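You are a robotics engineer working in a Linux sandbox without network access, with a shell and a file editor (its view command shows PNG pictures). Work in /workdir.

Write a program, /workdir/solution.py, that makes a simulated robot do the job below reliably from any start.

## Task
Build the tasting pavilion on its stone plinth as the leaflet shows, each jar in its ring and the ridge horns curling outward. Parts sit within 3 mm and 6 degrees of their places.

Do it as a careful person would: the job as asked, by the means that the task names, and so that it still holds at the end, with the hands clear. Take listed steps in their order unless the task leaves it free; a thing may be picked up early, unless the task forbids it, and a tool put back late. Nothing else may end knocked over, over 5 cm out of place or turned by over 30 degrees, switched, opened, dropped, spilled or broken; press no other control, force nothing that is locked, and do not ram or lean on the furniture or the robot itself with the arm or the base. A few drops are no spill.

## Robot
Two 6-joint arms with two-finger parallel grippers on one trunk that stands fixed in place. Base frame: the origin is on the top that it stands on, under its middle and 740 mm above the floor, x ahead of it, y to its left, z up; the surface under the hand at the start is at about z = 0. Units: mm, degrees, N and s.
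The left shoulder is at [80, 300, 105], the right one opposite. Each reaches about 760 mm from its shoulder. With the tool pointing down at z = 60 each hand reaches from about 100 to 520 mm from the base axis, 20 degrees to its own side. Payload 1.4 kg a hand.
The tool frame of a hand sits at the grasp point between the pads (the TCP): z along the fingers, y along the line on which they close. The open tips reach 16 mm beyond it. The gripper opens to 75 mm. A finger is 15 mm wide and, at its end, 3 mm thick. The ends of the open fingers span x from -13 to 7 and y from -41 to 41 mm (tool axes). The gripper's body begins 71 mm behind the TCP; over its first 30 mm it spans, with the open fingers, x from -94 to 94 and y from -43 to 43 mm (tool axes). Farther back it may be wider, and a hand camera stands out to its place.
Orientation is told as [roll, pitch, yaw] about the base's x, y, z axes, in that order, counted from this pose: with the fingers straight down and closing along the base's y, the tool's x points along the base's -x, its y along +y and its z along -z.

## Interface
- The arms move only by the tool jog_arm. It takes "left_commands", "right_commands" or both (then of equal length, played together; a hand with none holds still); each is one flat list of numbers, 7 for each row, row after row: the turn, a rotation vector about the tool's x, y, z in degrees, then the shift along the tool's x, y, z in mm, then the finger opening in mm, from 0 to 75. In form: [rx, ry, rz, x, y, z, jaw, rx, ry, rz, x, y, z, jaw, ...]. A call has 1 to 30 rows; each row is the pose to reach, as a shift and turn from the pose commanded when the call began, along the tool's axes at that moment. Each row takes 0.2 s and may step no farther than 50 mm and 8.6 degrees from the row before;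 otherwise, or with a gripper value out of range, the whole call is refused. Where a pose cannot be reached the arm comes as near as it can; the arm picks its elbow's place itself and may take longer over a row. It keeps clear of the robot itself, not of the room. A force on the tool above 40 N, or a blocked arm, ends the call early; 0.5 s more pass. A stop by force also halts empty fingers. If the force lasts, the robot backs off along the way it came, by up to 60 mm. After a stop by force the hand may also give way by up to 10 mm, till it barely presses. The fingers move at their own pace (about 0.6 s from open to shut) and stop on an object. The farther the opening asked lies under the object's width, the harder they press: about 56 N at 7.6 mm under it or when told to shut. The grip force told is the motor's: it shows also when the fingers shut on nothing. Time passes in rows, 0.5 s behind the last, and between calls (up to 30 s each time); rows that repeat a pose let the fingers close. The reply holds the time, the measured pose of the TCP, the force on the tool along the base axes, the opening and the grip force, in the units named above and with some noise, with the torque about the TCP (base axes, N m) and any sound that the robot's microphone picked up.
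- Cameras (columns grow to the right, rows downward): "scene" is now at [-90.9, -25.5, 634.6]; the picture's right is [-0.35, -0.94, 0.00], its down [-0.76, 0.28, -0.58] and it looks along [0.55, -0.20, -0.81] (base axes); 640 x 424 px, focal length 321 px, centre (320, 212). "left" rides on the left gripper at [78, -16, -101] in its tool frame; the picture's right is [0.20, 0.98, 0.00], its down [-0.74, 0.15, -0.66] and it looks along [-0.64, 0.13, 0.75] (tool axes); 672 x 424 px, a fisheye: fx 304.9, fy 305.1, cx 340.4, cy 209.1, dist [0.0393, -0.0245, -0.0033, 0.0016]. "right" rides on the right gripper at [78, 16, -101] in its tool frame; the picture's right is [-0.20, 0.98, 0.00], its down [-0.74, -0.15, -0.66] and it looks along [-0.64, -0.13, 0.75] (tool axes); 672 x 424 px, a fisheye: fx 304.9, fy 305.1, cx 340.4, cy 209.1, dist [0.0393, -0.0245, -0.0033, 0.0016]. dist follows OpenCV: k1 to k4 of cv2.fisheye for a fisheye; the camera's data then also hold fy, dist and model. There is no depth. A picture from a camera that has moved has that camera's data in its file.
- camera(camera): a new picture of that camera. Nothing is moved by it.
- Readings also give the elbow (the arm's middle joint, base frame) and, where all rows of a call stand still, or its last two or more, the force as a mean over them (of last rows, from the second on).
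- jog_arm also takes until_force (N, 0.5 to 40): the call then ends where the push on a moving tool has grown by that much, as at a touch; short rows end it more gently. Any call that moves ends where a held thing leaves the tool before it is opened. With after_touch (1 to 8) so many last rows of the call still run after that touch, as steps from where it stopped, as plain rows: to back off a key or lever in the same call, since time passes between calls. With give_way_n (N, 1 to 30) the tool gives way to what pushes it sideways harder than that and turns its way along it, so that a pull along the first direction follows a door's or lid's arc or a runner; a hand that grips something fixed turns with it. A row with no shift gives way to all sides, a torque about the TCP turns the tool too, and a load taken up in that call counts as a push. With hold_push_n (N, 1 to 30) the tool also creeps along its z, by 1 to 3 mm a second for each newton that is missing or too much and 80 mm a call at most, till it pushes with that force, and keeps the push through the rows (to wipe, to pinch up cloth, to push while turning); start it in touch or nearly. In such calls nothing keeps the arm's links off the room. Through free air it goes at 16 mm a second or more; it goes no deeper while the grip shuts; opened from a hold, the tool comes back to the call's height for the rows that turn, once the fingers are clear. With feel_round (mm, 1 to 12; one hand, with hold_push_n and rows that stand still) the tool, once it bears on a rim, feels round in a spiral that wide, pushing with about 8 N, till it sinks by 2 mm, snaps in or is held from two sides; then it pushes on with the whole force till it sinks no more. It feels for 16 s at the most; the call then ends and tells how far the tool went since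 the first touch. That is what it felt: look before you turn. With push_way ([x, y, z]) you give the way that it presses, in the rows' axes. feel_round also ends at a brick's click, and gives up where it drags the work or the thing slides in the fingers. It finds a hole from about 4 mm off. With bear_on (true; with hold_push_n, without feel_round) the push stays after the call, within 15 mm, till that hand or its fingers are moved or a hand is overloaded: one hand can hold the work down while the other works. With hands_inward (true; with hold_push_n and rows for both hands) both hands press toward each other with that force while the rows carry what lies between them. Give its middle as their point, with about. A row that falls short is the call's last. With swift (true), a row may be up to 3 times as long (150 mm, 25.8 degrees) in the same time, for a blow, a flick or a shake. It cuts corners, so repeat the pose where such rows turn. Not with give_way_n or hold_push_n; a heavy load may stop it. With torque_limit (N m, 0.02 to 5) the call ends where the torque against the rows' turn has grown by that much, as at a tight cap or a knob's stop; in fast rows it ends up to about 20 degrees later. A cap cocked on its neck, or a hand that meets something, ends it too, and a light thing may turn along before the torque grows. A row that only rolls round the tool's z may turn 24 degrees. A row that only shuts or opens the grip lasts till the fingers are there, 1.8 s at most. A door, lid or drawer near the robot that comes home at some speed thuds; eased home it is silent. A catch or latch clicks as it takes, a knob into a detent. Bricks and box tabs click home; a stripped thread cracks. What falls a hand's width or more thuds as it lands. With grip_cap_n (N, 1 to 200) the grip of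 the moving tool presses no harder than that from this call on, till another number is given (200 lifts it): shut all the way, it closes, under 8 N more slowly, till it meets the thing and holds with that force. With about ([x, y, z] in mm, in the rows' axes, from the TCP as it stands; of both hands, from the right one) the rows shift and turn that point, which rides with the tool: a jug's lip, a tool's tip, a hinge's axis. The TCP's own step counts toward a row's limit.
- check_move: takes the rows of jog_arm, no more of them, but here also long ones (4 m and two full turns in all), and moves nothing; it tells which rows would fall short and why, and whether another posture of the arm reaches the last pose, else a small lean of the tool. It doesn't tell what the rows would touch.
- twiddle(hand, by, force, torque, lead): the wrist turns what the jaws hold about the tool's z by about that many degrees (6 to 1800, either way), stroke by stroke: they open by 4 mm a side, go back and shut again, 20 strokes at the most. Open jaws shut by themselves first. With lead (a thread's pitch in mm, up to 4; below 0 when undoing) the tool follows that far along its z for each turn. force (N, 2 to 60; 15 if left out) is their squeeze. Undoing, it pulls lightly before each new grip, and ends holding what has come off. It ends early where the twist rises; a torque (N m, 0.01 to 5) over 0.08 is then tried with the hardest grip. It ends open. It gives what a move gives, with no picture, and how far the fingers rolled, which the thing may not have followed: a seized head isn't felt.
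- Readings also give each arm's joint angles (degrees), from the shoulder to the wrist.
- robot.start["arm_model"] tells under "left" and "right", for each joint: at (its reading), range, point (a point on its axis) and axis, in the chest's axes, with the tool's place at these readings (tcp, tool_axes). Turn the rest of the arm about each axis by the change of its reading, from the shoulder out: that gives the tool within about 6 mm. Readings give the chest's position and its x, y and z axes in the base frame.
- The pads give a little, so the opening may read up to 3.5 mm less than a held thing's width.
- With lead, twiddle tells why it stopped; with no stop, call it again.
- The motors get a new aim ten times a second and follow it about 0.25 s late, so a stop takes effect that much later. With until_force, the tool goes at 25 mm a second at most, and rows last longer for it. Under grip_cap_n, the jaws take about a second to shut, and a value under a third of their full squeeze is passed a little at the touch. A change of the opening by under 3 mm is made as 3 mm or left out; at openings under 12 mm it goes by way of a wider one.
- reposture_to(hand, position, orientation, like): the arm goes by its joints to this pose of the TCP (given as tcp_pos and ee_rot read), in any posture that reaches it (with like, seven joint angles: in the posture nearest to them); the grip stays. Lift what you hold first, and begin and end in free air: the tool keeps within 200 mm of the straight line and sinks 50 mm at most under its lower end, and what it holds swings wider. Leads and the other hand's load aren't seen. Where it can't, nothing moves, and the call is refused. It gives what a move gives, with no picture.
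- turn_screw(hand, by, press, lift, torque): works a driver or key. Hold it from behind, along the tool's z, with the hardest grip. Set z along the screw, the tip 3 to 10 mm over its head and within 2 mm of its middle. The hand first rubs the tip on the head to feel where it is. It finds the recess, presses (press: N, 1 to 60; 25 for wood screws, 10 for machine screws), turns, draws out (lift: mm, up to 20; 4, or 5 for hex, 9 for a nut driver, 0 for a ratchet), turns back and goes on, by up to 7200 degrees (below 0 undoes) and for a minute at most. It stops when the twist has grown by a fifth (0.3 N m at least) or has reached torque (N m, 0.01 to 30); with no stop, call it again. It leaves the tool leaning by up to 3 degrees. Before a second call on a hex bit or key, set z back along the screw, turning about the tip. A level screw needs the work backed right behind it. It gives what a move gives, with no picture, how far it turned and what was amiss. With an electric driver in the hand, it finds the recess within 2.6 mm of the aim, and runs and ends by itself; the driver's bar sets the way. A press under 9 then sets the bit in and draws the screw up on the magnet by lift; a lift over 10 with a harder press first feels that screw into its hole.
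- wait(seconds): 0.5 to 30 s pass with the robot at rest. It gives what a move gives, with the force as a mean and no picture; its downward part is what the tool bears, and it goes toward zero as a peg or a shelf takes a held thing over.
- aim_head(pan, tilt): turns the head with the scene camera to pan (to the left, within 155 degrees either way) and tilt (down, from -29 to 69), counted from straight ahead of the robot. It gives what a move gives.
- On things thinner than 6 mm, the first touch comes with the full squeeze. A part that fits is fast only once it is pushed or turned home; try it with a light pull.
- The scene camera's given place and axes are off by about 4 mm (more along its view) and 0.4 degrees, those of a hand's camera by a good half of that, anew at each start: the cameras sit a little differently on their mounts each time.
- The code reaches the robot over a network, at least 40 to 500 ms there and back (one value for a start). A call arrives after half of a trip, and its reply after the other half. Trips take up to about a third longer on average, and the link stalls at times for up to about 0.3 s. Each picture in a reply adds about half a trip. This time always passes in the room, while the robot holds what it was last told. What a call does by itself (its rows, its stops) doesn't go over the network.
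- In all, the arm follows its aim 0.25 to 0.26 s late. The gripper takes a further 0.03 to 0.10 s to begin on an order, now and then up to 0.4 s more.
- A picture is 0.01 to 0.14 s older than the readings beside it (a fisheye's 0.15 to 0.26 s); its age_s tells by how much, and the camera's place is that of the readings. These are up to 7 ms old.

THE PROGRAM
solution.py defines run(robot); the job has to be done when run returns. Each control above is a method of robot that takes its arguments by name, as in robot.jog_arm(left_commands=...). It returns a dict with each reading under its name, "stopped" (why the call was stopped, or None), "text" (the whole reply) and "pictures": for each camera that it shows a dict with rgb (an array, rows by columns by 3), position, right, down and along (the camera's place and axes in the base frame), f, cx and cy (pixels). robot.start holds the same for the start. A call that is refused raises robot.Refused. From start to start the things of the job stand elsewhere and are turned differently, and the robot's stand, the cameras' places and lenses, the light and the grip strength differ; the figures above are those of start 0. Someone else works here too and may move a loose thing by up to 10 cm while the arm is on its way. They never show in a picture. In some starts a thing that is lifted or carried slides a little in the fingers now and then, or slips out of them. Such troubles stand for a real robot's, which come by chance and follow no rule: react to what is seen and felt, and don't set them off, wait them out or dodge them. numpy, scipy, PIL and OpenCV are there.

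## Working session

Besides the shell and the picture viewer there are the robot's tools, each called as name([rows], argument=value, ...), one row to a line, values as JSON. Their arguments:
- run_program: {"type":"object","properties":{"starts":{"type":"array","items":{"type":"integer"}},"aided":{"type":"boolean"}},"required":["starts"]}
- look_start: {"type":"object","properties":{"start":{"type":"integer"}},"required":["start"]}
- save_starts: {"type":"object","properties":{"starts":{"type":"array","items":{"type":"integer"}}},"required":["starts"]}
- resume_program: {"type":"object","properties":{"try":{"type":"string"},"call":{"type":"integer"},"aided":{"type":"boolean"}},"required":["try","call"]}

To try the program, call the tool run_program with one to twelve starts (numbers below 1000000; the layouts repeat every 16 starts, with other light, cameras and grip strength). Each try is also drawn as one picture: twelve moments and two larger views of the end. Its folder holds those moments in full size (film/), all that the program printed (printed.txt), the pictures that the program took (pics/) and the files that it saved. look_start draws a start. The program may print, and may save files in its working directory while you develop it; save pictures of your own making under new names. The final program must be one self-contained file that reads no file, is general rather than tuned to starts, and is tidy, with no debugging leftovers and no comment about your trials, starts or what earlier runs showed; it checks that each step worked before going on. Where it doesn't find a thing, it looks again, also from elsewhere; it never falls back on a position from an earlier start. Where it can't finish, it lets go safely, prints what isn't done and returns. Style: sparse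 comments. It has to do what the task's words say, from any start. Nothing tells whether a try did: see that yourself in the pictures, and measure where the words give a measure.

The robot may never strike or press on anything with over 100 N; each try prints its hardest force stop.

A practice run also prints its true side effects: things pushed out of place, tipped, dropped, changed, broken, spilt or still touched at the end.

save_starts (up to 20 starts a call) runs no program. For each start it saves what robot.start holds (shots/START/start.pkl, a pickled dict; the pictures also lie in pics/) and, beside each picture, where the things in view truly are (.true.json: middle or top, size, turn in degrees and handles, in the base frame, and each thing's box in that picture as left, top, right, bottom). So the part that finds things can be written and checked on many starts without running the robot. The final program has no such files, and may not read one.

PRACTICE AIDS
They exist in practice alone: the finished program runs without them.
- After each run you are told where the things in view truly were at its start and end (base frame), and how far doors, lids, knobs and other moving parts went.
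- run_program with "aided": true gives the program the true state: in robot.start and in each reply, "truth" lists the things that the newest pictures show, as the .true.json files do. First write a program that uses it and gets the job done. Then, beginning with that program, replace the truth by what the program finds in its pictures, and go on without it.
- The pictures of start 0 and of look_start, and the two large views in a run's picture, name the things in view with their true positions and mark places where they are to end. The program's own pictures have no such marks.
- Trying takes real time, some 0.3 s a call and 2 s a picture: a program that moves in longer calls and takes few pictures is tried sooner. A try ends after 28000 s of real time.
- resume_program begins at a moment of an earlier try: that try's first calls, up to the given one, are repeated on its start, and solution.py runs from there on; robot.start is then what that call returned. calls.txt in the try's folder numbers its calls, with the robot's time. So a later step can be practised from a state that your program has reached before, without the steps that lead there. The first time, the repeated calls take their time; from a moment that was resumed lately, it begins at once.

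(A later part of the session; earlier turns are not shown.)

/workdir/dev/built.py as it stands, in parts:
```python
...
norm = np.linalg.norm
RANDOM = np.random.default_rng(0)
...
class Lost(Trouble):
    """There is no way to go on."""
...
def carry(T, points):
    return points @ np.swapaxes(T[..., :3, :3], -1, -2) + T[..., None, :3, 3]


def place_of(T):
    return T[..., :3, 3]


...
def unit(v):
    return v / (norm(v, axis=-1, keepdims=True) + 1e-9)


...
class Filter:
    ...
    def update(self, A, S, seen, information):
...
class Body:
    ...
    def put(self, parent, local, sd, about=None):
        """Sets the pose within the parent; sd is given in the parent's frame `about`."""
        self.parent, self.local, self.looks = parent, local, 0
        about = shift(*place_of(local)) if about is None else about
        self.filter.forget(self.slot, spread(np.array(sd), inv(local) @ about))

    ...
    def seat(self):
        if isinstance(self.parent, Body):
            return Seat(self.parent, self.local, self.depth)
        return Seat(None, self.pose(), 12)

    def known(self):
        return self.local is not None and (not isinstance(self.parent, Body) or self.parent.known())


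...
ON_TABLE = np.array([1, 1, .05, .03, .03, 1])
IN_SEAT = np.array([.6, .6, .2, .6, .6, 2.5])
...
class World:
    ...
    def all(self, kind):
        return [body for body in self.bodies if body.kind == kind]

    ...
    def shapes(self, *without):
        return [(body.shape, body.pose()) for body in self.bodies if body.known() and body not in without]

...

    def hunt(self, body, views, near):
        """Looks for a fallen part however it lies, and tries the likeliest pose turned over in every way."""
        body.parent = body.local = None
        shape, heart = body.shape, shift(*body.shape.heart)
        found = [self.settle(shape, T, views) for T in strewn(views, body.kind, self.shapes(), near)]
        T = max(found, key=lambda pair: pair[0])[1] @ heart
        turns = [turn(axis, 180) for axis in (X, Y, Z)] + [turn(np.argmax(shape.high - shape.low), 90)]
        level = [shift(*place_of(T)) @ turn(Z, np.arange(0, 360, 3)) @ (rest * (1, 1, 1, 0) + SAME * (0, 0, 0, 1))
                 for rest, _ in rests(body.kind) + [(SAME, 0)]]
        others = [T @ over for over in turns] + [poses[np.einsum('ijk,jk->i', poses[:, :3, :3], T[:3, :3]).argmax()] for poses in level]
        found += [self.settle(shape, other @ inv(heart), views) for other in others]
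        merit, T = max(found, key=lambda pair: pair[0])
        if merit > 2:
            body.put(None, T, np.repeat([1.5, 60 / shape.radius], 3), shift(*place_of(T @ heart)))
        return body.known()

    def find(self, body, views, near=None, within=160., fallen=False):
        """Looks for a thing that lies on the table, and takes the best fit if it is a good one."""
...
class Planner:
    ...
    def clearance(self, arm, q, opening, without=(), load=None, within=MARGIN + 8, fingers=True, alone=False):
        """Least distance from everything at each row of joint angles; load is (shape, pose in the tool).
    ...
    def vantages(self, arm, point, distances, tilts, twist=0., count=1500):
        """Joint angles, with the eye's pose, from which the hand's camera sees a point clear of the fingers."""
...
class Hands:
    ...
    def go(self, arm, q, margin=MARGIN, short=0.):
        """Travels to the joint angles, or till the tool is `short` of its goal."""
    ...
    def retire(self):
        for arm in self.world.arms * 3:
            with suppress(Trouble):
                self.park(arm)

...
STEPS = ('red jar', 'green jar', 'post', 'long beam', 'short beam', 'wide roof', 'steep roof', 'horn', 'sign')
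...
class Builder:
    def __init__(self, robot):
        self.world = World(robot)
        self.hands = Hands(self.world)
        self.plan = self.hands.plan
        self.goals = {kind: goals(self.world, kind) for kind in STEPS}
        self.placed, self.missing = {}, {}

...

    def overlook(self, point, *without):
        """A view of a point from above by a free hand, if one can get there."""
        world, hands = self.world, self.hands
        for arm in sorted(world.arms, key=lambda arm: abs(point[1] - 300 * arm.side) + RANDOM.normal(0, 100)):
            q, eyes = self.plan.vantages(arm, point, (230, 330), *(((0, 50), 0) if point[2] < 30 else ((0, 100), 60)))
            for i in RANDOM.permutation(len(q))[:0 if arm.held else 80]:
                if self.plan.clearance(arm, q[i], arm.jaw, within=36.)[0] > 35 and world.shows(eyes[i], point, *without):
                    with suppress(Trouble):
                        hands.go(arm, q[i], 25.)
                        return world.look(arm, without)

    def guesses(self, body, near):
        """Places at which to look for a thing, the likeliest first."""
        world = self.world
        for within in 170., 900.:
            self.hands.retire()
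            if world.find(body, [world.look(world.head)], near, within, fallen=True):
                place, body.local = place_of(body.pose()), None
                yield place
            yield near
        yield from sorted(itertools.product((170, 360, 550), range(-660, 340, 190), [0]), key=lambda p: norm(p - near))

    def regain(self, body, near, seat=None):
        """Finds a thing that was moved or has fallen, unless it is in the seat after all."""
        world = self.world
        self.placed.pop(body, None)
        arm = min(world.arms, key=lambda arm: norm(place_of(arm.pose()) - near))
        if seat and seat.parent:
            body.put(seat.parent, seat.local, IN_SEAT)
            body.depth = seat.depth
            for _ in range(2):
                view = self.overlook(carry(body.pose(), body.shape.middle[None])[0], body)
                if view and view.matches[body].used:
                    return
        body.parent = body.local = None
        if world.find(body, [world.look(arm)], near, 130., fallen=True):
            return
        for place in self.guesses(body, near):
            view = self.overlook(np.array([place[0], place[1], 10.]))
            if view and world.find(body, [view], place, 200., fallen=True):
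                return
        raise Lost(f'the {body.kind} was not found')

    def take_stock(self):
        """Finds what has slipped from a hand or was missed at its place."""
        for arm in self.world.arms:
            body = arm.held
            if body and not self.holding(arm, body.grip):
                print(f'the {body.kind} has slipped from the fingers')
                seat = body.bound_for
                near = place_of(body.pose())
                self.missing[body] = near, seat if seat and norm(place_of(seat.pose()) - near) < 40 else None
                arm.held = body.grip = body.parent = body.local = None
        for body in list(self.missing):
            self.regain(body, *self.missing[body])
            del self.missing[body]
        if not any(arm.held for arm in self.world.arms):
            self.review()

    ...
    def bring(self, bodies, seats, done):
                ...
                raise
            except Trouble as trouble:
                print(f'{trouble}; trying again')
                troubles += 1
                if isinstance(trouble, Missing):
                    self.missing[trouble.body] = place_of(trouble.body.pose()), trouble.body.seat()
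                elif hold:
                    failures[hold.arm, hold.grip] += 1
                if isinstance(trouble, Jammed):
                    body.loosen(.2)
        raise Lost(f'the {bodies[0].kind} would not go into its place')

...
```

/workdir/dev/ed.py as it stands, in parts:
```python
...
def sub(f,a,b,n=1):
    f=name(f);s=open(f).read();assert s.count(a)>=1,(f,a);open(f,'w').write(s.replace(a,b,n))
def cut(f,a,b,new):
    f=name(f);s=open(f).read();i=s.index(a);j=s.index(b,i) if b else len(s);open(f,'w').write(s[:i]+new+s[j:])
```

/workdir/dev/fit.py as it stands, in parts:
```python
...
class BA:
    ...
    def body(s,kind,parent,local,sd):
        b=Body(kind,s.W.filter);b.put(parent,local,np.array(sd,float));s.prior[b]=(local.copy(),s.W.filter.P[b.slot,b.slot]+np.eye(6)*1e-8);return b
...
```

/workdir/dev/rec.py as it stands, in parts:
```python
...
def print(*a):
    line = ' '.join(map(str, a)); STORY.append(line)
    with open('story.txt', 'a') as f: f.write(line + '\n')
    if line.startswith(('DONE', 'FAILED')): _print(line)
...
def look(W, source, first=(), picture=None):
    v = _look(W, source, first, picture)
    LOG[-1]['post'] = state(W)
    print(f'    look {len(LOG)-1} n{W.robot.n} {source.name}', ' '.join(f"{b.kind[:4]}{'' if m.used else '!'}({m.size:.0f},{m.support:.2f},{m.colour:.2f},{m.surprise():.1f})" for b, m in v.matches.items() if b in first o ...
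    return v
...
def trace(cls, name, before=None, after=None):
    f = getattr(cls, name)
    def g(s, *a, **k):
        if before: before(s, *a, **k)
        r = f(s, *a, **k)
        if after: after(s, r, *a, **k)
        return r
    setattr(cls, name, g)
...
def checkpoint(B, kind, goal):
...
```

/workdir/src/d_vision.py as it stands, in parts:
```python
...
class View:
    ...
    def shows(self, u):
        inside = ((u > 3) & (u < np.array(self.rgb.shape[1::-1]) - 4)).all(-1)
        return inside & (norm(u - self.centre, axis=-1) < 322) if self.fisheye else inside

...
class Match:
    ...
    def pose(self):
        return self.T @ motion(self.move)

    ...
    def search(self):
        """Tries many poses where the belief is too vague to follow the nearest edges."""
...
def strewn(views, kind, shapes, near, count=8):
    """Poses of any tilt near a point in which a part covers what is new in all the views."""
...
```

```bash
cd /workdir && cat dev/rec.py dev/resume.py dev/full.py rs.sh; cat dev/drops.py; cat dev/d4.py dev/g5.py dev/ck.py dev/ed.py; cat dev/d4.sh dev/d2.sh
```

```text
# ---- dev only
import pickle, time, traceback, io, os
np.set_printoptions(precision=2, suppress=True, linewidth=190)
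LOG = []
_print, STORY = print, []
def print(*a):
    line = ' '.join(map(str, a)); STORY.append(line)
    with open('story.txt', 'a') as f: f.write(line + '\n')
    if line.startswith(('DONE', 'FAILED')): _print(line)
class Tap:
    def __init__(s, robot):
        s.r, s.start, s.Refused, s.n, s.truth, s.clock = robot, robot.start, robot.Refused, 0, robot.start.get('truth'), 0
    def __getattr__(s, name):
        def call(**kw):
            r = getattr(s.r, name)(**kw)
            s.n += 1
            s.clock = r.get('clock', s.clock)
            if name == 'camera': s.truth = r.get('truth')
            extra = [l for l in r['text'].split('\n') if not l.startswith(('left_', 'right_', 'chest', 'head', 'clock'))]
            if name == 'jog_arm' and (r.get('stopped') or any(w in r['text'] for w in ('sound', 'thud', 'short', 'heard'))): print('   NOTE', s.n, name, r['stopped'], extra)
            return r
        return call
def state(W):
    return dict(q=[a.q for a in W.arms], jaw=[a.jaw for a in W.arms], err=[a.error.copy() for a in W.arms], head=(W.head.given, W.head.error.copy()),
                bodies=[(b.kind, b.pose() if b.known() else None, getattr(b.parent, 'kind', getattr(b.parent, 'name', None)), b.local) for b in W.bodies])
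_picture = World.picture
def picture(W, source, picture=None):
    picture = picture or W.robot.camera(camera=source.name)['pictures'][source.name]
    v = _picture(W, source, picture)
    p = dict(picture); p['jpg'] = cv2.imencode('.jpg', p.pop('rgb'), [cv2.IMWRITE_JPEG_QUALITY, 95, cv2.IMWRITE_JPEG_SAMPLING_FACTOR, cv2.IMWRITE_JPEG_SAMPLING_FACTOR_444])[1]
    LOG.append(dict(n=W.robot.n, cam=source.name, pic=p, truth=W.robot.truth, pre=state(W)))
    return v
World.picture = picture
_look = World.look
def look(W, source, first=(), picture=None):
    v = _look(W, source, first, picture)
    LOG[-1]['post'] = state(W)
    print(f'    look {len(LOG)-1} n{W.robot.n} {source.name}', ' '.join(f"{b.kind[:4]}{'' if m.used else '!'}({m.size:.0f},{m.support:.2f},{m.colour:.2f},{m.surprise():.1f})" for b, m in v.matches.items() if b in first or (m.size > 20 and not m.used)))
    return v
World.look = look
def trace(cls, name, before=None, after=None):
    f = getattr(cls, name)
    def g(s, *a, **k):
        if before: before(s, *a, **k)
        r = f(s, *a, **k)
        if after: after(s, r, *a, **k)
        return r
    setattr(cls, name, g)
def desc(h, b):
    return f"{h.arm.name[0]}{GRIPS[b.kind].index(h.grip) if h.grip in GRIPS[b.kind] else '*'}:{h.cost:.0f}{f'l{h.lean}' if h.lean else ''}@{place_of(h.seat.pose()).round()[:2]}" if h else '-'
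def checkpoint(B, kind, goal):
    W = B.world; r = W.robot; reply = W.reply
    print(f'== {kind} n{r.n} t{r.clock:.0f} real{time.time() - T0:.0f}')
    W.robot = B.hands.robot = None; W.reply = None
    shapes = {id(v): ('s', k) for k, v in SHAPES.items()}
    shapes.update({id(v): ('c', k) for k, v in globals().items() if isinstance(v, type) and v.__module__ == __name__})
    class P(pickle.Pickler):
        def persistent_id(s, o): return shapes.get(id(o))
    try:
        with open(f'ck_{r.n}.pkl', 'wb') as f: P(f).dump((B, kind))
    except Exception as e: print('no checkpoint', e)
    W.robot = B.hands.robot = r; W.reply = reply
def unpickle(data):
    class U(pickle.Unpickler):
        def persistent_load(s, p): return SHAPES[p[1]] if p[0] == 's' else globals()[p[1]]
    return U(io.BytesIO(data)).load()
T0 = time.time()
trace(Builder, 'fill', checkpoint)
trace(Builder, 'choose', None, lambda s, r, *a, **k: print('  route', ' '.join(desc(h, r[0]) for h in r[1])))
trace(Builder, 'take', None, lambda s, r, body, hold: print('  took', body.kind, hold.arm.jaw, 'in hand', amount(inv(PADS) @ body.local @ hold.fold @ hold.grip.pose @ PADS)))
trace(Builder, 'release', lambda s, body, hold: print('  release', np.array(s.offset(body, hold, 0)), s.world.reply[hold.arm.name + '_ft_force']),
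      lambda s, r, body, hold: print('  put', body.kind, amount(inv(hold.seat.pose() @ hold.fold) @ body.pose())))
trace(World, 'find', None, lambda s, r, body, *a, **k: print('  find', body.kind, r and amount(body.pose())) if len(a) > 1 or not r else 0)
_offset = Builder.offset
def offset(body, hold, height):
    r = _offset(body, hold, height); print(f'      off h{height:.1f}: side {r[0]:.2f} up {r[1]:.2f}'); return r
Builder.offset = staticmethod(offset)
def dump():
    pickle.dump(LOG, open('log.pkl', 'wb'))


def run(robot):
    import base64, zlib
    B, first = unpickle(zlib.decompress(base64.b85decode(CHECKPOINT)))
    B.world.robot = B.hands.robot = tap = Tap(robot)
    tap.n = CALL
    fill, room = B.fill, B.make_room
    Builder.fill = lambda s, kind, goal: any(b.kind == kind and sits(b, goal, (5, 10)) for b in B.placed) or fill(kind, goal)
    Builder.make_room = lambda s, kind: any(b.kind == kind for b in B.placed) or room(kind)
    try:
        print('DONE', [b.kind for b in B.build()], tap.n, tap.clock, round(time.time() - T0))
        B.stand_back()
    except Exception:
        open('trace.txt', 'w').write(traceback.format_exc()); print('FAILED', traceback.format_exc().split('\n')[-2])
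    dump()


_run = run
def run(robot):
    tap = Tap(robot)
    try:
        _run(tap)
        print('DONE', tap.n, tap.clock, round(time.time() - T0), [l for l in STORY if l.startswith(('Stopped', 'Not seen', 'The pav'))])
    except Exception:
        open('trace.txt', 'w').write(traceback.format_exc()); print('FAILED', traceback.format_exc().split('\n')[-2])
    dump()
#!/bin/bash
# rs.sh RUNDIR CALL
cd /workdir; ./mk.sh resume; python - <<P >> solution.py
import base64,zlib
print('CALL = $2\nCHECKPOINT = %r' % base64.b85encode(zlib.compress(open('runs/$1/ck_$2.pkl','rb').read())).decode())
P
ls -la solution.py


def run(robot):
    import random
    tap = Tap(robot); B = Builder(tap); W, H, P = B.world, B.hands, B.plan
    rng = random.Random(int(robot.start['pictures']['scene']['position'][0] * 1000)); DROPS = []
    try:
        B.survey()
        right, left = W.arms
        B.calibrate(right, [W.plinth] * 3 + [W.rack]); B.calibrate(left, [W.rack, W.plinth] * 2)
        for kind in ['post', 'horn', 'sign', 'post', 'horn', 'red jar', 'long beam', 'steep roof', 'wide roof', 'green jar']:
            try:
                B.review()
                bodies = [b for b in W.all(kind) if b.known() and (b.parent is W.rack or kind not in RACKED)]
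                rng.shuffle(bodies)
                body = bodies[0]
                holds = P.holds(body, [body.seat()], [(a, g) for a in W.arms for g in GRIPS[kind]])
                for hold in sorted(itertools.chain(*holds.values()), key=lambda h: h.cost):
                    P.check(body, hold)
                    if hold.cost < 12: break
                B.take(body, hold); arm = hold.arm
                to = place_of(W.plinth.pose()) - place_of(arm.pose()); to[2] = 0
                share = rng.uniform(.05, .4)
                H.glide(arm, shift(z=rng.uniform(25, 60)) @ arm.pose(), step=15., partly=True)
                goal = shift(*(to * share)) @ shift(z=rng.uniform(5, 40)) @ arm.pose()
                H.go(arm, arm.solve(goal)[0])
                near = place_of(body.pose()); was = body.pose()
                H.grip(arm, hold.grip.opening + 8)
                arm.held = body.grip = body.parent = body.local = None
                first = len(LOG)
                W.look(arm); H.retire(); W.look(W.head)
                for _ in range(3): B.overlook(np.array([*near[:2], 10.]))
                H.retire()
                DROPS.append((kind, W.bodies.index(body), near, first, len(LOG)))
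                print('DROP', kind, near, first, len(LOG))
            except Trouble as e:
                print('trouble', kind, e)
                for a in W.arms:
                    if a.held:
                        b = a.held; H.grip(a, 60); a.held = b.grip = b.parent = b.local = None
                H.retire()
        print('DONE', tap.n, tap.clock, round(time.time() - T0), len(DROPS))
    except Exception:
        open('trace.txt', 'w').write(traceback.format_exc()); print('FAILED', traceback.format_exc().split('\n')[-2])
    dump(); pickle.dump(DROPS, open('drops.pkl', 'wb'))
from g5 import *
import g5,ck
g5.desc=ck.desc
F={**pickle.load(open('/tmp/d2_0,1,3.pkl','rb'))[1],**pickle.load(open('/tmp/d2_9,12,15.pkl','rb'))[1]}
def case(s,a):
    j,mine,_=F[s,a]
    if j not in mine:return
    W=setup(int(s));kind=W.bodies[j].kind;W,P=upto(int(s),kind);b=W.bodies[j];G=goals(W,kind)
    b.put(None,mine[j],ON_TABLE);return W,P,b,G
if __name__=='__main__':
  for (s,a) in F:
    if s not in sys.argv[1].split(','):continue
    c=case(s,a)
    if not c or len(sys.argv)>2 and c[2].kind.split()[-1] not in sys.argv[2]:continue
    W,P,b,G=c;t=time.time();res=[]
    for g in G if b.kind=='horn' else G[:1]:
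        try:res.append(' '.join(ck.desc(h,b).split('@')[0] for h in P.route(b,[g])))
        except Trouble:res.append('NOROUTE' if P.can_take(b) else 'NOTAKE')
    print(s,a,b.kind,'z',carry(b.pose(),b.shape.middle[None])[0,2].round(),b.pose()[2,:3].round(1),' | '.join(res),f'{time.time()-t:.0f}s',flush=True)
from u6 import *
def culprit(P,arm,q,opening,body):
    W=P.world;out=[]
    names=['col','upper','fore','wrist','neck','hand']
    for nm,(c,r) in zip(names,arm.spheres(q,opening)):
        if nm=='col':continue
        for b in W.bodies:
            if b is not body and b.known():
                d=b.shape.distance(carry(inv(b.pose()),c),r+20)-r;out.append((d.min(),nm+('F' if r[d.argmin()]==0 else '')+'-'+b.kind.replace(' ','')))
        out.append(((c[:,2]-r).min(),nm+'-table'));out.append(((W.wall()-c[:,0]-r).min(),nm+'-wall'))
        out.append(((cdist(c,MAST[:,:3])-MAST[:,3]-r[:,None]).min()-12,nm+'-mast'))
    d,n=min(out);c=P.clearance(arm,q,opening,[body])[0]
    return f'{c:.1f}({n if d<c+1 else "self"})'
def why(P,body,h):
    saved=body.parent,body.local;body.parent,body.local=None,h.seat.pose()
    arm=h.arm;tools=np.array([h.last(),*h.tool(np.linspace(0,h.seat.depth+HOVER+RUN_UP,4))]);q,room=arm.solve(tools)
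    c=P.clearance(arm,q,h.grip.opening,[body],within=10.);i=c.argmin();s=culprit(P,arm,q[i],h.grip.opening,body)
    body.parent,body.local=saved;P.check(body,h)
    return f'{desc(h,body)} room{room.min():.0f}@{room.argmin()} {s}@{i}'
def upto(s,last):
    W=setup(s);P=Planner(W)
    for kind in KINDS:
        if kind==last:break
        for b,g in zip(W.all(kind),goals(W,kind)):b.put(g.parent,g.local,IN_SEAT)
    return W,P
if __name__=='__main__':
  kind=sys.argv[1].replace('_',' ')
  for s in map(int,sys.argv[2:]):
    W,P=upto(s,kind);b=W.all(kind)[0]
    print(s,place_of(W.plinth.pose()),amount(b.pose()))
    for name,seat in [('here',b.seat())]+[('goal',g) for g in goals(W,kind)]:
        H=P.holds(b,[seat],[(a,g) for a in W.arms for g in GRIPS[kind]])
        print(' ',name,'; '.join(why(P,b,h) for hs in H.values() for h in hs if h.lean in(0,20))[:2500])
from core import *
import built,io
def ckpt(run,s,n):
    class U(pickle.Unpickler):
        def persistent_load(s,p):return SHAPES[p[1]] if p[0]=='s' else getattr(built,p[1])
    B,kind=U(open(f'/workdir/runs/{run:03d}_start{s}/ck_{n}.pkl','rb')).load()
    return B,B.world,B.plan
def desc(h,b):
    return f"{h.arm.name[0]}{GRIPS[b.kind].index(h.grip) if h.grip in GRIPS[b.kind] else '*'}:{h.cost:.0f}{f'l{h.lean}' if h.lean else ''}@{place_of(h.seat.pose()).round()[:2]}" if h else '-'
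def at(run,s,n,i=-1):
    B,W,P=ckpt(run,s,n);st=load(run,str(s))[i];st=st.get('post',st['pre'])
    for a,q,j,er in zip(W.arms,st['q'],st['jaw'],st['err']):a.q,a.jaw,a.error=q,j,er.copy()
    for b,(k,T,p,l) in zip(W.bodies,st['bodies']):
        b.local=l;b.parent=None if p is None else W.arms[p=='left'] if p in('left','right') else W.all(p)[0]
    return B,W,P
import glob
def name(f):
    return glob.glob(f'/workdir/src/{f}*.py')[0] if len(f)==1 else '/workdir/'+f
def sub(f,a,b,n=1):
    f=name(f);s=open(f).read();assert s.count(a)>=1,(f,a);open(f,'w').write(s.replace(a,b,n))
def cut(f,a,b,new):
    f=name(f);s=open(f).read();i=s.index(a);j=s.index(b,i) if b else len(s);open(f,'w').write(s[:i]+new+s[j:])
export OMP_NUM_THREADS=1; python -c "import core"; (timeout 570 python d4.py 0,1,3 $1 > /tmp/o1 2>&1 & sleep 1; timeout 570 python d4.py 9,12,15 $1 > /tmp/o2 2>&1; wait); cat /tmp/o1 /tmp/o2 | sed 's/  */ /g; s/\. / /g; s/\.\]/]/g; s/\.0 / /g' | sort -k3,4
export OMP_NUM_THREADS=1; python -c "import core"; (timeout 570 python d2.py 0,1,3 > /tmp/o1 2>&1 & sleep 1; timeout 570 python d2.py 9,12,15 > /tmp/o2 2>&1; wait); cat /tmp/o1 /tmp/o2 | sed 's/  */ /g; s/\. / /g; s/\.\]/]/g; s/\.0\([,)]\)/\1/g'
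python -c "
from core import *
o=pickle.load(open('/tmp/d2_0,1,3.pkl','rb'))[0]+pickle.load(open('/tmp/d2_9,12,15.pkl','rb'))[0];mont(o,'../v/a.png',8)"
```

```bash
cd /workdir && sed -n '/^def strewn/,$p' src/d_vision.py && cat dev/d2.py && sed -n '/^class Body/,$p' src/c_robot.py
```

```text
def strewn(views, kind, shapes, near, count=8):
    """Poses of any tilt near a point in which a part covers what is new in all the views."""
    shape = SHAPES[kind]
    coloured = np.isin(shape.colour, list(COLOURS))
    points = (shape.skin - .7 * shape.facing)[coloured][:40] - shape.heart
    images = [view.novelty(set(shape.colour[coloured]), shapes) for view in views]

    def evidence(points, blur):
        return sum(sample(cv2.GaussianBlur(image, (0, 0), blur), view.project(points)) for view, image in zip(views, images))

    cells = np.mgrid[-200:200:5, -200:200:5, 3:140:5].reshape(3, 80, -1).transpose(1, 2, 0) + near * (1, 1, 0)
    scores = evidence(cells, 2)
    seeds = cells[scores >= min(.8 * scores.max(), np.sort(scores.ravel())[-int(3 * shape.radius)])]
    poses = turn(Z, RANDOM.uniform(0, 360, 400)) @ RANDOM.choice([SAME] + [rest for rest, _ in rests(kind)], 400)
    poses[:120, :3, :3] = Rotation.from_quat(RANDOM.normal(size=(120, 4))).as_matrix()
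    poses[:, :3, 3] = RANDOM.choice(seeds, 400)
    poses = poses @ shift(*RANDOM.choice(points, 400).T * -RANDOM.random(400))
    for scale, keep in zip(np.geomspace(1, .1, 14), np.geomspace(300, 90, 14).astype(int)):
        steps = RANDOM.normal(size=(len(poses), 20, 6)) * np.repeat([3 + shape.radius / 5, 12], 3) * scale
        steps[:, 0] = steps[:, 1:8, 3:] = 0
        tries = poses[:, None] @ motion(steps.reshape(-1, 6)).reshape(len(poses), 20, 4, 4)
        spots = carry(tries, points)
        scores = evidence(spots, .5 + 2 * scale).mean(-1) + spots[..., 2].min(-1).clip(None, 0) / 10
        best = np.argsort(-scores.max(1))[:keep]
        poses = tries[best, scores[best].argmax(1)]
    out = []
    for T in poses @ shift(*-shape.heart):
        corners = carry(T, shape.corners)
        if all(cdist(corners, carry(other, shape.corners)).min(1).max() > 6 for other in out):
            out.append(T)
    return out[:count]


def pattern(pieces):
    """Marks for shapes that lie together on the table: their colours, and bare table all around."""
    inside = []
    for k, (shape, T) in enumerate(pieces):
        sky = shape.middle + 900 * T[2, :3]
        up = (shape.facing @ T[2, :3] > -.1) & ~shape.hides(sky, shape.skin + shape.facing, .5)
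        for name in sorted(set(shape.colour) & set(COLOURS)):
            i = np.flatnonzero(up & (shape.colour == name))
            i = i[:max(8, 70 * len(i) // up.sum()) // (6 if k else 1)]
            inside += [(p, name) for p in carry(T, shape.skin[i] - 1.5 * shape.facing[i])]
    hull = ConvexHull(carry(pieces[0][1], pieces[0][0].corners)[:, :2])
    corners = hull.points[hull.vertices]
    sides = np.roll(corners, -1, 0) - corners
    ends = np.cumsum(norm(sides, axis=1))
    marks = [(p, name, .7 / len(inside)) for p, name in inside]
    for s in (np.arange(36) + .5) / 36 * ends[-1]:
        i = np.searchsorted(ends, s)
        along = unit(sides[i])
        marks.append(((*(corners[i] + sides[i] - along * (ends[i] - s) + 7 * along[::-1] * [1, -1]), 0), 'table', .3 / 36))
    return marks


def leaflet_pattern():
    """The sheet's blank margin, with no paper beside it and bare table before it."""
    foot, top = SHAPES['leaflet'].corners[:2] * [1, 0, 1]
    marks = []
    for y in np.linspace(-200, 200, 15):
        marks += [(foot + (top - foot) * 10 / 265 + (0, y, 0), 'paper', 1), (foot + (-10, y, 0), 'table', 1)]
    for z, side in itertools.product(range(20, 240, 30), (-1, 1)):
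        p = foot + (top - foot) * z / 265
        marks += [(p + (0, side * 204, 0), 'paper', 1), (p + (0, side * 220, 0), 'paper', -1)]
    return [(p, name, weight / len(marks)) for p, name, weight in marks]


from core import *
out=[];found={}
for s in sys.argv[1].split(','):
    L=load(19,s);D=pickle.load(open(f'../runs/019_start{s}/drops.pkl','rb'));mine={}
    for kind,j,near,a,b in D:
        if b-a<4:continue
        W=None;views=[]
        for i in range(a,b):
            W,v=restore(L[i],'post',W);v.colour_map('table');views.append(v)
        for k,T in mine.items():W.bodies[k].local=T
        body=W.bodies[j];t=time.time();ok=W.hunt(body,views,near)
        tr=[x for i in range(a,b) for x in (L[i]['truth'] or []) if NAMES.get(x['name'],x['name'])==kind]
        if ok:
            mine[j]=T=body.pose();m=carry(T,body.shape.middle[None])[0];err=min([norm(m-x['centre']) for x in tr]+[999])
            ms=[Match(v,body.shape,T,np.eye(6)*.36,v.blockers+W.shapes(body)).fit() for v in views]
            if err>6 or min(x.support for x in ms if x.size>20)<.6:print(s,a,kind,m.round(),'up',T[2,:3].round(1),f'err {err:.0f}',' '.join(f'{x.size:.0f}/{x.support:.2f}/{x.colour:.1f}'.replace('0.','.') for x in ms),f'{time.time()-t:.0f}s',flush=True)
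            v=views[np.argmax([x.size for x in ms])]
        else:
            print(s,a,kind,'NOT FOUND',near.round(),sorted({tuple(x['centre']) for x in tr},key=lambda c:norm(c-near))[:2],flush=True);v=views[-1];m=near*(1,1,0)
        found[s,a]=(j,dict(mine),b-1)
        u=v.project(m[None])[0];h,w=v.rgb.shape[:2]
        if v.fisheye:u=np.array([w-1,h-1])-u
        R=33 if kind=='horn' and ok else 100;x,y=int(np.clip(u[0],R,w-R)),int(np.clip(u[1],R,h-R))
        im=overlay(v,[(body.shape,T)] if ok else [],200//R,(x-R,y-R,x+R,y+R));im=cv2.resize(im,(200,200),interpolation=cv2.INTER_AREA)
        cv2.putText(im,f'{s}/{a} {kind[:5]}'+' ??'*(not ok),(2,12),0,.45,(0,255,255),1);out.append(im)
pickle.dump((out,found),open(f'/tmp/d2_{sys.argv[1]}.pkl','wb'))
class Body:
    """A thing on the table, on another body or in a hand."""

    def __init__(self, kind, kalman):
        self.kind, self.shape = kind, SHAPES[kind]
        self.parent = self.local = self.grip = self.bound_for = None
        self.depth = RACKED[kind][1] if kind in RACKED else 12
        kalman.add(self, np.zeros((6, 6)))

    def put(self, parent, local, sd, about=None):
        """Sets the pose within the parent; sd is given in the parent's frame `about`."""
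        self.parent, self.local, self.looks = parent, local, 0
        about = shift(*place_of(local)) if about is None else about
        self.filter.forget(self.slot, spread(np.array(sd), inv(local) @ about))

    def nudge(self):
        """Covariance of a push on the table, a wobble in a seat or a slide in the fingers."""
        about = SAME if isinstance(self.parent, Arm) else shift(*place_of(self.local))
        sd = [5, 5, 0, 0, 0, max(4, 250 / self.shape.radius)] if self.parent is None else [1.5, 1.5, 3, 3, 3, 3]
        if isinstance(self.parent, Arm):
            sd = [5, 1.5, 5, 10, 10, 8] if self.kind == 'horn' else [5, .3, 5, .1, 9, .1]
        return spread(np.array(sd), inv(self.local) @ about)

    def loosen(self, share=1.):
        self.filter.P[self.slot, self.slot] += share * self.nudge()
        self.looks = 0

    def correct(self, change):
        if self.local is not None:
            self.local = self.local @ motion(change)

    def pose(self):
        return self.parent.pose() @ self.local if self.parent else self.local

    def jacobian(self):
        own = self.filter.widen(self, adjoint(self.pose()))
        return own + self.parent.jacobian() if self.parent else own

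    def root(self):
        return self.parent.root() if isinstance(self.parent, Body) else self

    def seat(self):
        if isinstance(self.parent, Body):
            return Seat(self.parent, self.local, self.depth)
        return Seat(None, self.pose(), 12)

    def known(self):
        return self.local is not None and (not isinstance(self.parent, Body) or self.parent.known())
```

```bash
cd /workdir/dev && cat > e1.py <<'E'
from ed import *
cut('h', '    def overlook(self', '    def guesses', '''    def overlook(self, point, *without, earlier=()):
        """A view of a point from above by a free hand, if one can get there, and unlike the earlier ones."""
        world, hands = self.world, self.hands
        for arm in sorted(world.arms, key=lambda arm: abs(point[1] - 300 * arm.side) + RANDOM.normal(0, 100)):
            q, eyes = self.plan.vantages(arm, point, (230, 330), *(((0, 50), 0) if point[2] < 30 else ((0, 100), 60)))
            likeness = RANDOM.normal(0, .03, len(q))
            for view in earlier:
                likeness += (unit(point - place_of(eyes)) @ unit(point - place_of(view.pose))).clip(0) ** 4
            for i in np.argsort(likeness)[:0 if arm.held else 150]:
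                if self.plan.clearance(arm, q[i], arm.jaw, within=36.)[0] > 35 and world.shows(eyes[i], point, *without):
                    with suppress(Trouble):
                        hands.go(arm, q[i], 25.)
                        return world.look(arm, without)

''')
cut('h', '    def regain(self', '    def take_stock', '''    def search(self, body, point, views):
        """Looks for a thing around a point from several sides, since it may lean on something."""
        world, fits = self.world, []
        for _ in range(3):
            view = self.overlook(point, earlier=views)
            if view:
                views.append(view)
                if world.find(body, [view], point, 200., fallen=True):
                    if body.shape.radius > 110:
                        return True
                    fits.append(body.pose())
                    body.local = None
        self.hands.retire()
        views.append(world.look(world.head))
        if body.kind in STEPS and not world.hunt(body, views, point, fits) and len(fits) > 1:
            body.put(None, fits[-1], 3 * ON_TABLE)
        return body.known()

    def regain(self, body, near, seat=None):
        """Finds a thing that was moved or has fallen, unless it is in the seat after all."""
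        world = self.world
        self.placed.pop(body, None)
        self.searches[body] += 1
        arm = min(world.arms, key=lambda arm: norm(place_of(arm.pose()) - near))
        if seat and seat.parent:
            body.put(seat.parent, seat.local, IN_SEAT)
            body.depth = seat.depth
            for _ in range(2):
                view = self.overlook(carry(body.pose(), body.shape.middle[None])[0], body)
                if view and view.matches[body].used:
                    return
        body.parent = body.local = None
        view = world.look(arm)
        stood = seat and not seat.parent and seat.local[2, 2] > .99 and self.searches[body] % 3
        if (stood or body.kind not in STEPS) and world.find(body, [view], near, 130., fallen=True):
            return
        for place in self.guesses(body, near):
            if self.search(body, np.array([place[0], place[1], 10.]), [view]):
                return
        raise Lost(f'the {body.kind} was not found')

''')
sub('h','self.placed, self.missing = {}, {}','self.placed, self.missing, self.searches = {}, {}, Counter()')
sub('e','def hunt(self, body, views, near):','def hunt(self, body, views, near, hints=()):')
sub('e','for T in strewn(views, body.kind, self.shapes(), near)]','for T in [*strewn(views, body.kind, self.shapes(), near), *hints]]')
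sub('h','''                if isinstance(trouble, Jammed):
''','''                if troubles % 3 == 0:
                    self.missing.update({part: (place_of(part.pose()), None) for part in ([body] if body else bodies)
                                         if part.known() and part.parent is None})
                if isinstance(trouble, Jammed):
''')
sub('dev/rec.py','def checkpoint(B, kind, goal):','def checkpoint(B, bodies, *a):')
sub('dev/rec.py',"    W = B.world; r = W.robot; reply = W.reply\n","    W = B.world; r = W.robot; reply = W.reply; kind = bodies[0].kind\n")
sub('dev/rec.py',"trace(Builder, 'fill', checkpoint)","trace(Builder, 'bring', checkpoint)\ntrace(World, 'hunt', None, lambda s, r, body, views, *a, **k: print('  hunt', body.kind, len(views), r and (place_of(body.pose()), body.pose()[2, :3])))")
cut('dev/resume.py','    fill, room','    try:','''    room = B.make_room
    Builder.make_room = lambda s, kind: any(b.kind == kind for b in B.placed) or room(kind)
''')
E
python e1.py; cd ..; ./mk.sh full; cat dev/short.sh; sed -n 1,60p dev/core.py; cat dev/u6.py | head -40
```

```text
#!/bin/bash
# short.sh RUNDIR : only the steps that had trouble
/workdir/dev/brief.sh $1 | sed 's/ route[^|]*|//g; s/ took[^|]*|/ T/g; s/ put |/ P/g; s/the [a-z]* [a-z]* did/did/g; s/the [a-z]* did/did/g; s/\[[^]]*\]//g; s/  */ /g' | grep -v "^== [a-z ]* n[0-9]* t[0-9]* |\( T P\)*$" | cut -c1-${2:-330} | grep .
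import glob,pickle,json,time,sys
src=''.join(open(f).read() for f in sorted(glob.glob('/workdir/src/[a-z]_*.py')))
open('/workdir/dev/built.py','w').write(src)
from built import *
from mont import mont
np.set_printoptions(precision=2,suppress=True,linewidth=190)
def campose(p):
    T=shift(*p['position']);T[:3,:3]=Rotation.from_matrix(np.array([p['right'],p['down'],p['along']]).T).as_matrix();return T
def readpose(r,h):
    T=shift(*r[h+'_tcp_pos']);T[:3,:3]=Rotation.from_euler('xyz',r[h+'_ee_rot'],degrees=True).as_matrix();return T@DOWN
NAMES={'teak post':'post','jam tasting jar':'red jar','choco tasting jar':'green jar','ridge horn':'horn','tasting sign':'sign','stone plinth':'plinth','parts holder':'rack'}
def truth(s):
    d={}
    for f in glob.glob(f'/workdir/shots/{s}/pics/*.true.json'):
        for t in json.load(open(f))['things']:d[(NAMES.get(t['name'],t['name']),tuple(t['centre']))]=t
    o=[(k,shift(*c[:2],t['foot_top_z'][0])@turn(Z,t['yaw']+90)@shift(y=6*(k=='horn'))) for (k,c),t in sorted(d.items())]
    P=[T for k,T in o if k=='post'];T=P[0].copy();T[:3,3]=np.mean([place_of(p) for p in P],0)
    return o+[('rack',T@shift(-25,0,-10))]
def overlay(view,items,scale=2,box=None,balls=False):
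    im=cv2.resize(np.ascontiguousarray(view.rgb[...,::-1]).astype(np.uint8),None,fx=scale,fy=scale,interpolation=cv2.INTER_CUBIC)
    for k,(sh,T) in enumerate(items):
        i=view.visible(sh,T,view.blockers+items[:k]+items[k+1:])[0]
        for p in view.project(carry(T,sh.edge[i])):
            x,y=np.round((p+.5)*scale-.5).astype(int);im[y:y+1+(scale>3),x:x+1+(scale>3)]=[(0,255,0),(255,0,255),(255,255,0),(0,255,255)][k%4]
    if balls:
        for c,r in zip(*view.balls):
            u=view.project(c[None])[0];d=norm(c-place_of(view.pose))
            if view.shows(u):cv2.circle(im,tuple(int(v) for v in u*scale),int(r/d*view.focal[0]*scale),(0,0,255),1)
    if view.fisheye:im=im[::-1,::-1]
    if box:im=im[box[1]*scale:box[3]*scale,box[0]*scale:box[2]*scale]
    return np.ascontiguousarray(im)
class R_:pass
def restore(e,which='pre',W=None):
    if W is None:
        r=R_();r.start=pickle.load(open('/workdir/shots/0/start.pkl','rb'));W=World(r)
    s=e.get(which,e['pre'])
    for a,q,j,er in zip(W.arms,s['q'],s['jaw'],s['err']):a.q,a.jaw,a.error=q,j,er.copy()
    W.head.given,W.head.error=s['head']
    for b,(k,T,p,l) in zip(W.bodies,s['bodies']):b.parent,b.local=None,T
    src={'scene':W.head,'right':W.arms[0],'left':W.arms[1]}[e['cam']]
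    return W,View(e['pic'],src,W.arms)
def show(L,idx,out='../v/a.png',which='post',scale=1.4,cols=2,box=None):
    o=[]
    for i in idx:
        W,v=restore(L[i],which);im=overlay(v,W.shapes(),scale if not box else int(scale),box);cv2.putText(im,str(i),(5,20),0,.7,(0,255,255),2);o.append(im)
    mont(o,out,cols)
def load(run,s='*'):
    L=pickle.load(open(glob.glob(f'/workdir/runs/{run:03d}_start{s}/log.pkl')[0],'rb'))
    for e in L:
        if 'jpg' in e['pic']:e['pic']['rgb']=cv2.imdecode(e['pic']['jpg'],1)
    return L
from core import *
class R:pass
LEAF={0:(651,0,2),1:(655,-25,0),2:(655,60,0),3:(600,-20,0),4:(648,75,-4),5:(666,72,0),6:(617,168,0),7:(663,-30,-2),8:(648,-54,1),9:(600,45,2),10:(660,69,0),11:(485,132,-2),12:(660,60,0),13:(657,-45,0),14:(609,117,0),15:(660,60,0)}
def setup(s):
    r=R();r.start=pickle.load(open(f'../shots/{s}/start.pkl','rb'));W=World(r);used=[]
    for k,T in truth(s):
        b=[b for b in W.all(k) if b not in used][0];used.append(b)
        if not b.parent:b.put(None,T,ON_TABLE)
    if s in(6,11):W.plinth.put(None,shift(307,-200) if s==6 else shift(257,-250),ON_TABLE)
    W.leaflet.put(None,shift(*LEAF[s][:2])@turn(Z,LEAF[s][2]),ON_TABLE)
    W.table[:]=(GRID[...,1]<300)&(GRID[...,1]>-720)&(GRID[...,0]<680)
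    for a in W.arms:a.q=PARKS[a.name]
    return W
def desc(h,b):
    return f'{h.arm.name[0]}{GRIPS[b.kind].index(h.grip)}:{h.cost:.0f}'+((f'/{amount(h.seat.local)[5]:.0f}' if h.seat.parent else '@'+','.join(f'{v:.0f}' for v in h.seat.local[:2,3])) if b.kind=='horn' else '')+(f'l{h.lean}' if h.lean else '')
KINDS=('red jar','green jar','post','long beam','short beam','wide roof','steep roof','horn','sign')
if __name__=='__main__':
  for s in map(int,sys.argv[2:]):
    W=setup(s);P=Planner(W);out=[];t0=time.time()
    for kind in KINDS:
        todo=W.all(kind);G=goals(W,kind)
        for b,g in zip(todo,G):
            t=time.time()
            try:
              if sys.argv[1]=='all' or kind.split()[0] in sys.argv[1]:
                legs=P.route(b,[g]);out.append(f'{kind}: '+' '.join(desc(h,b) for h in legs)+f' ({time.time()-t:.0f}s)'*(time.time()-t>2))
            except Trouble as e:out.append(f'{kind}: FAIL')
            b.put(g.parent,g.local,IN_SEAT)
    print(s,round(time.time()-t0),'; '.join(out),flush=True)
```

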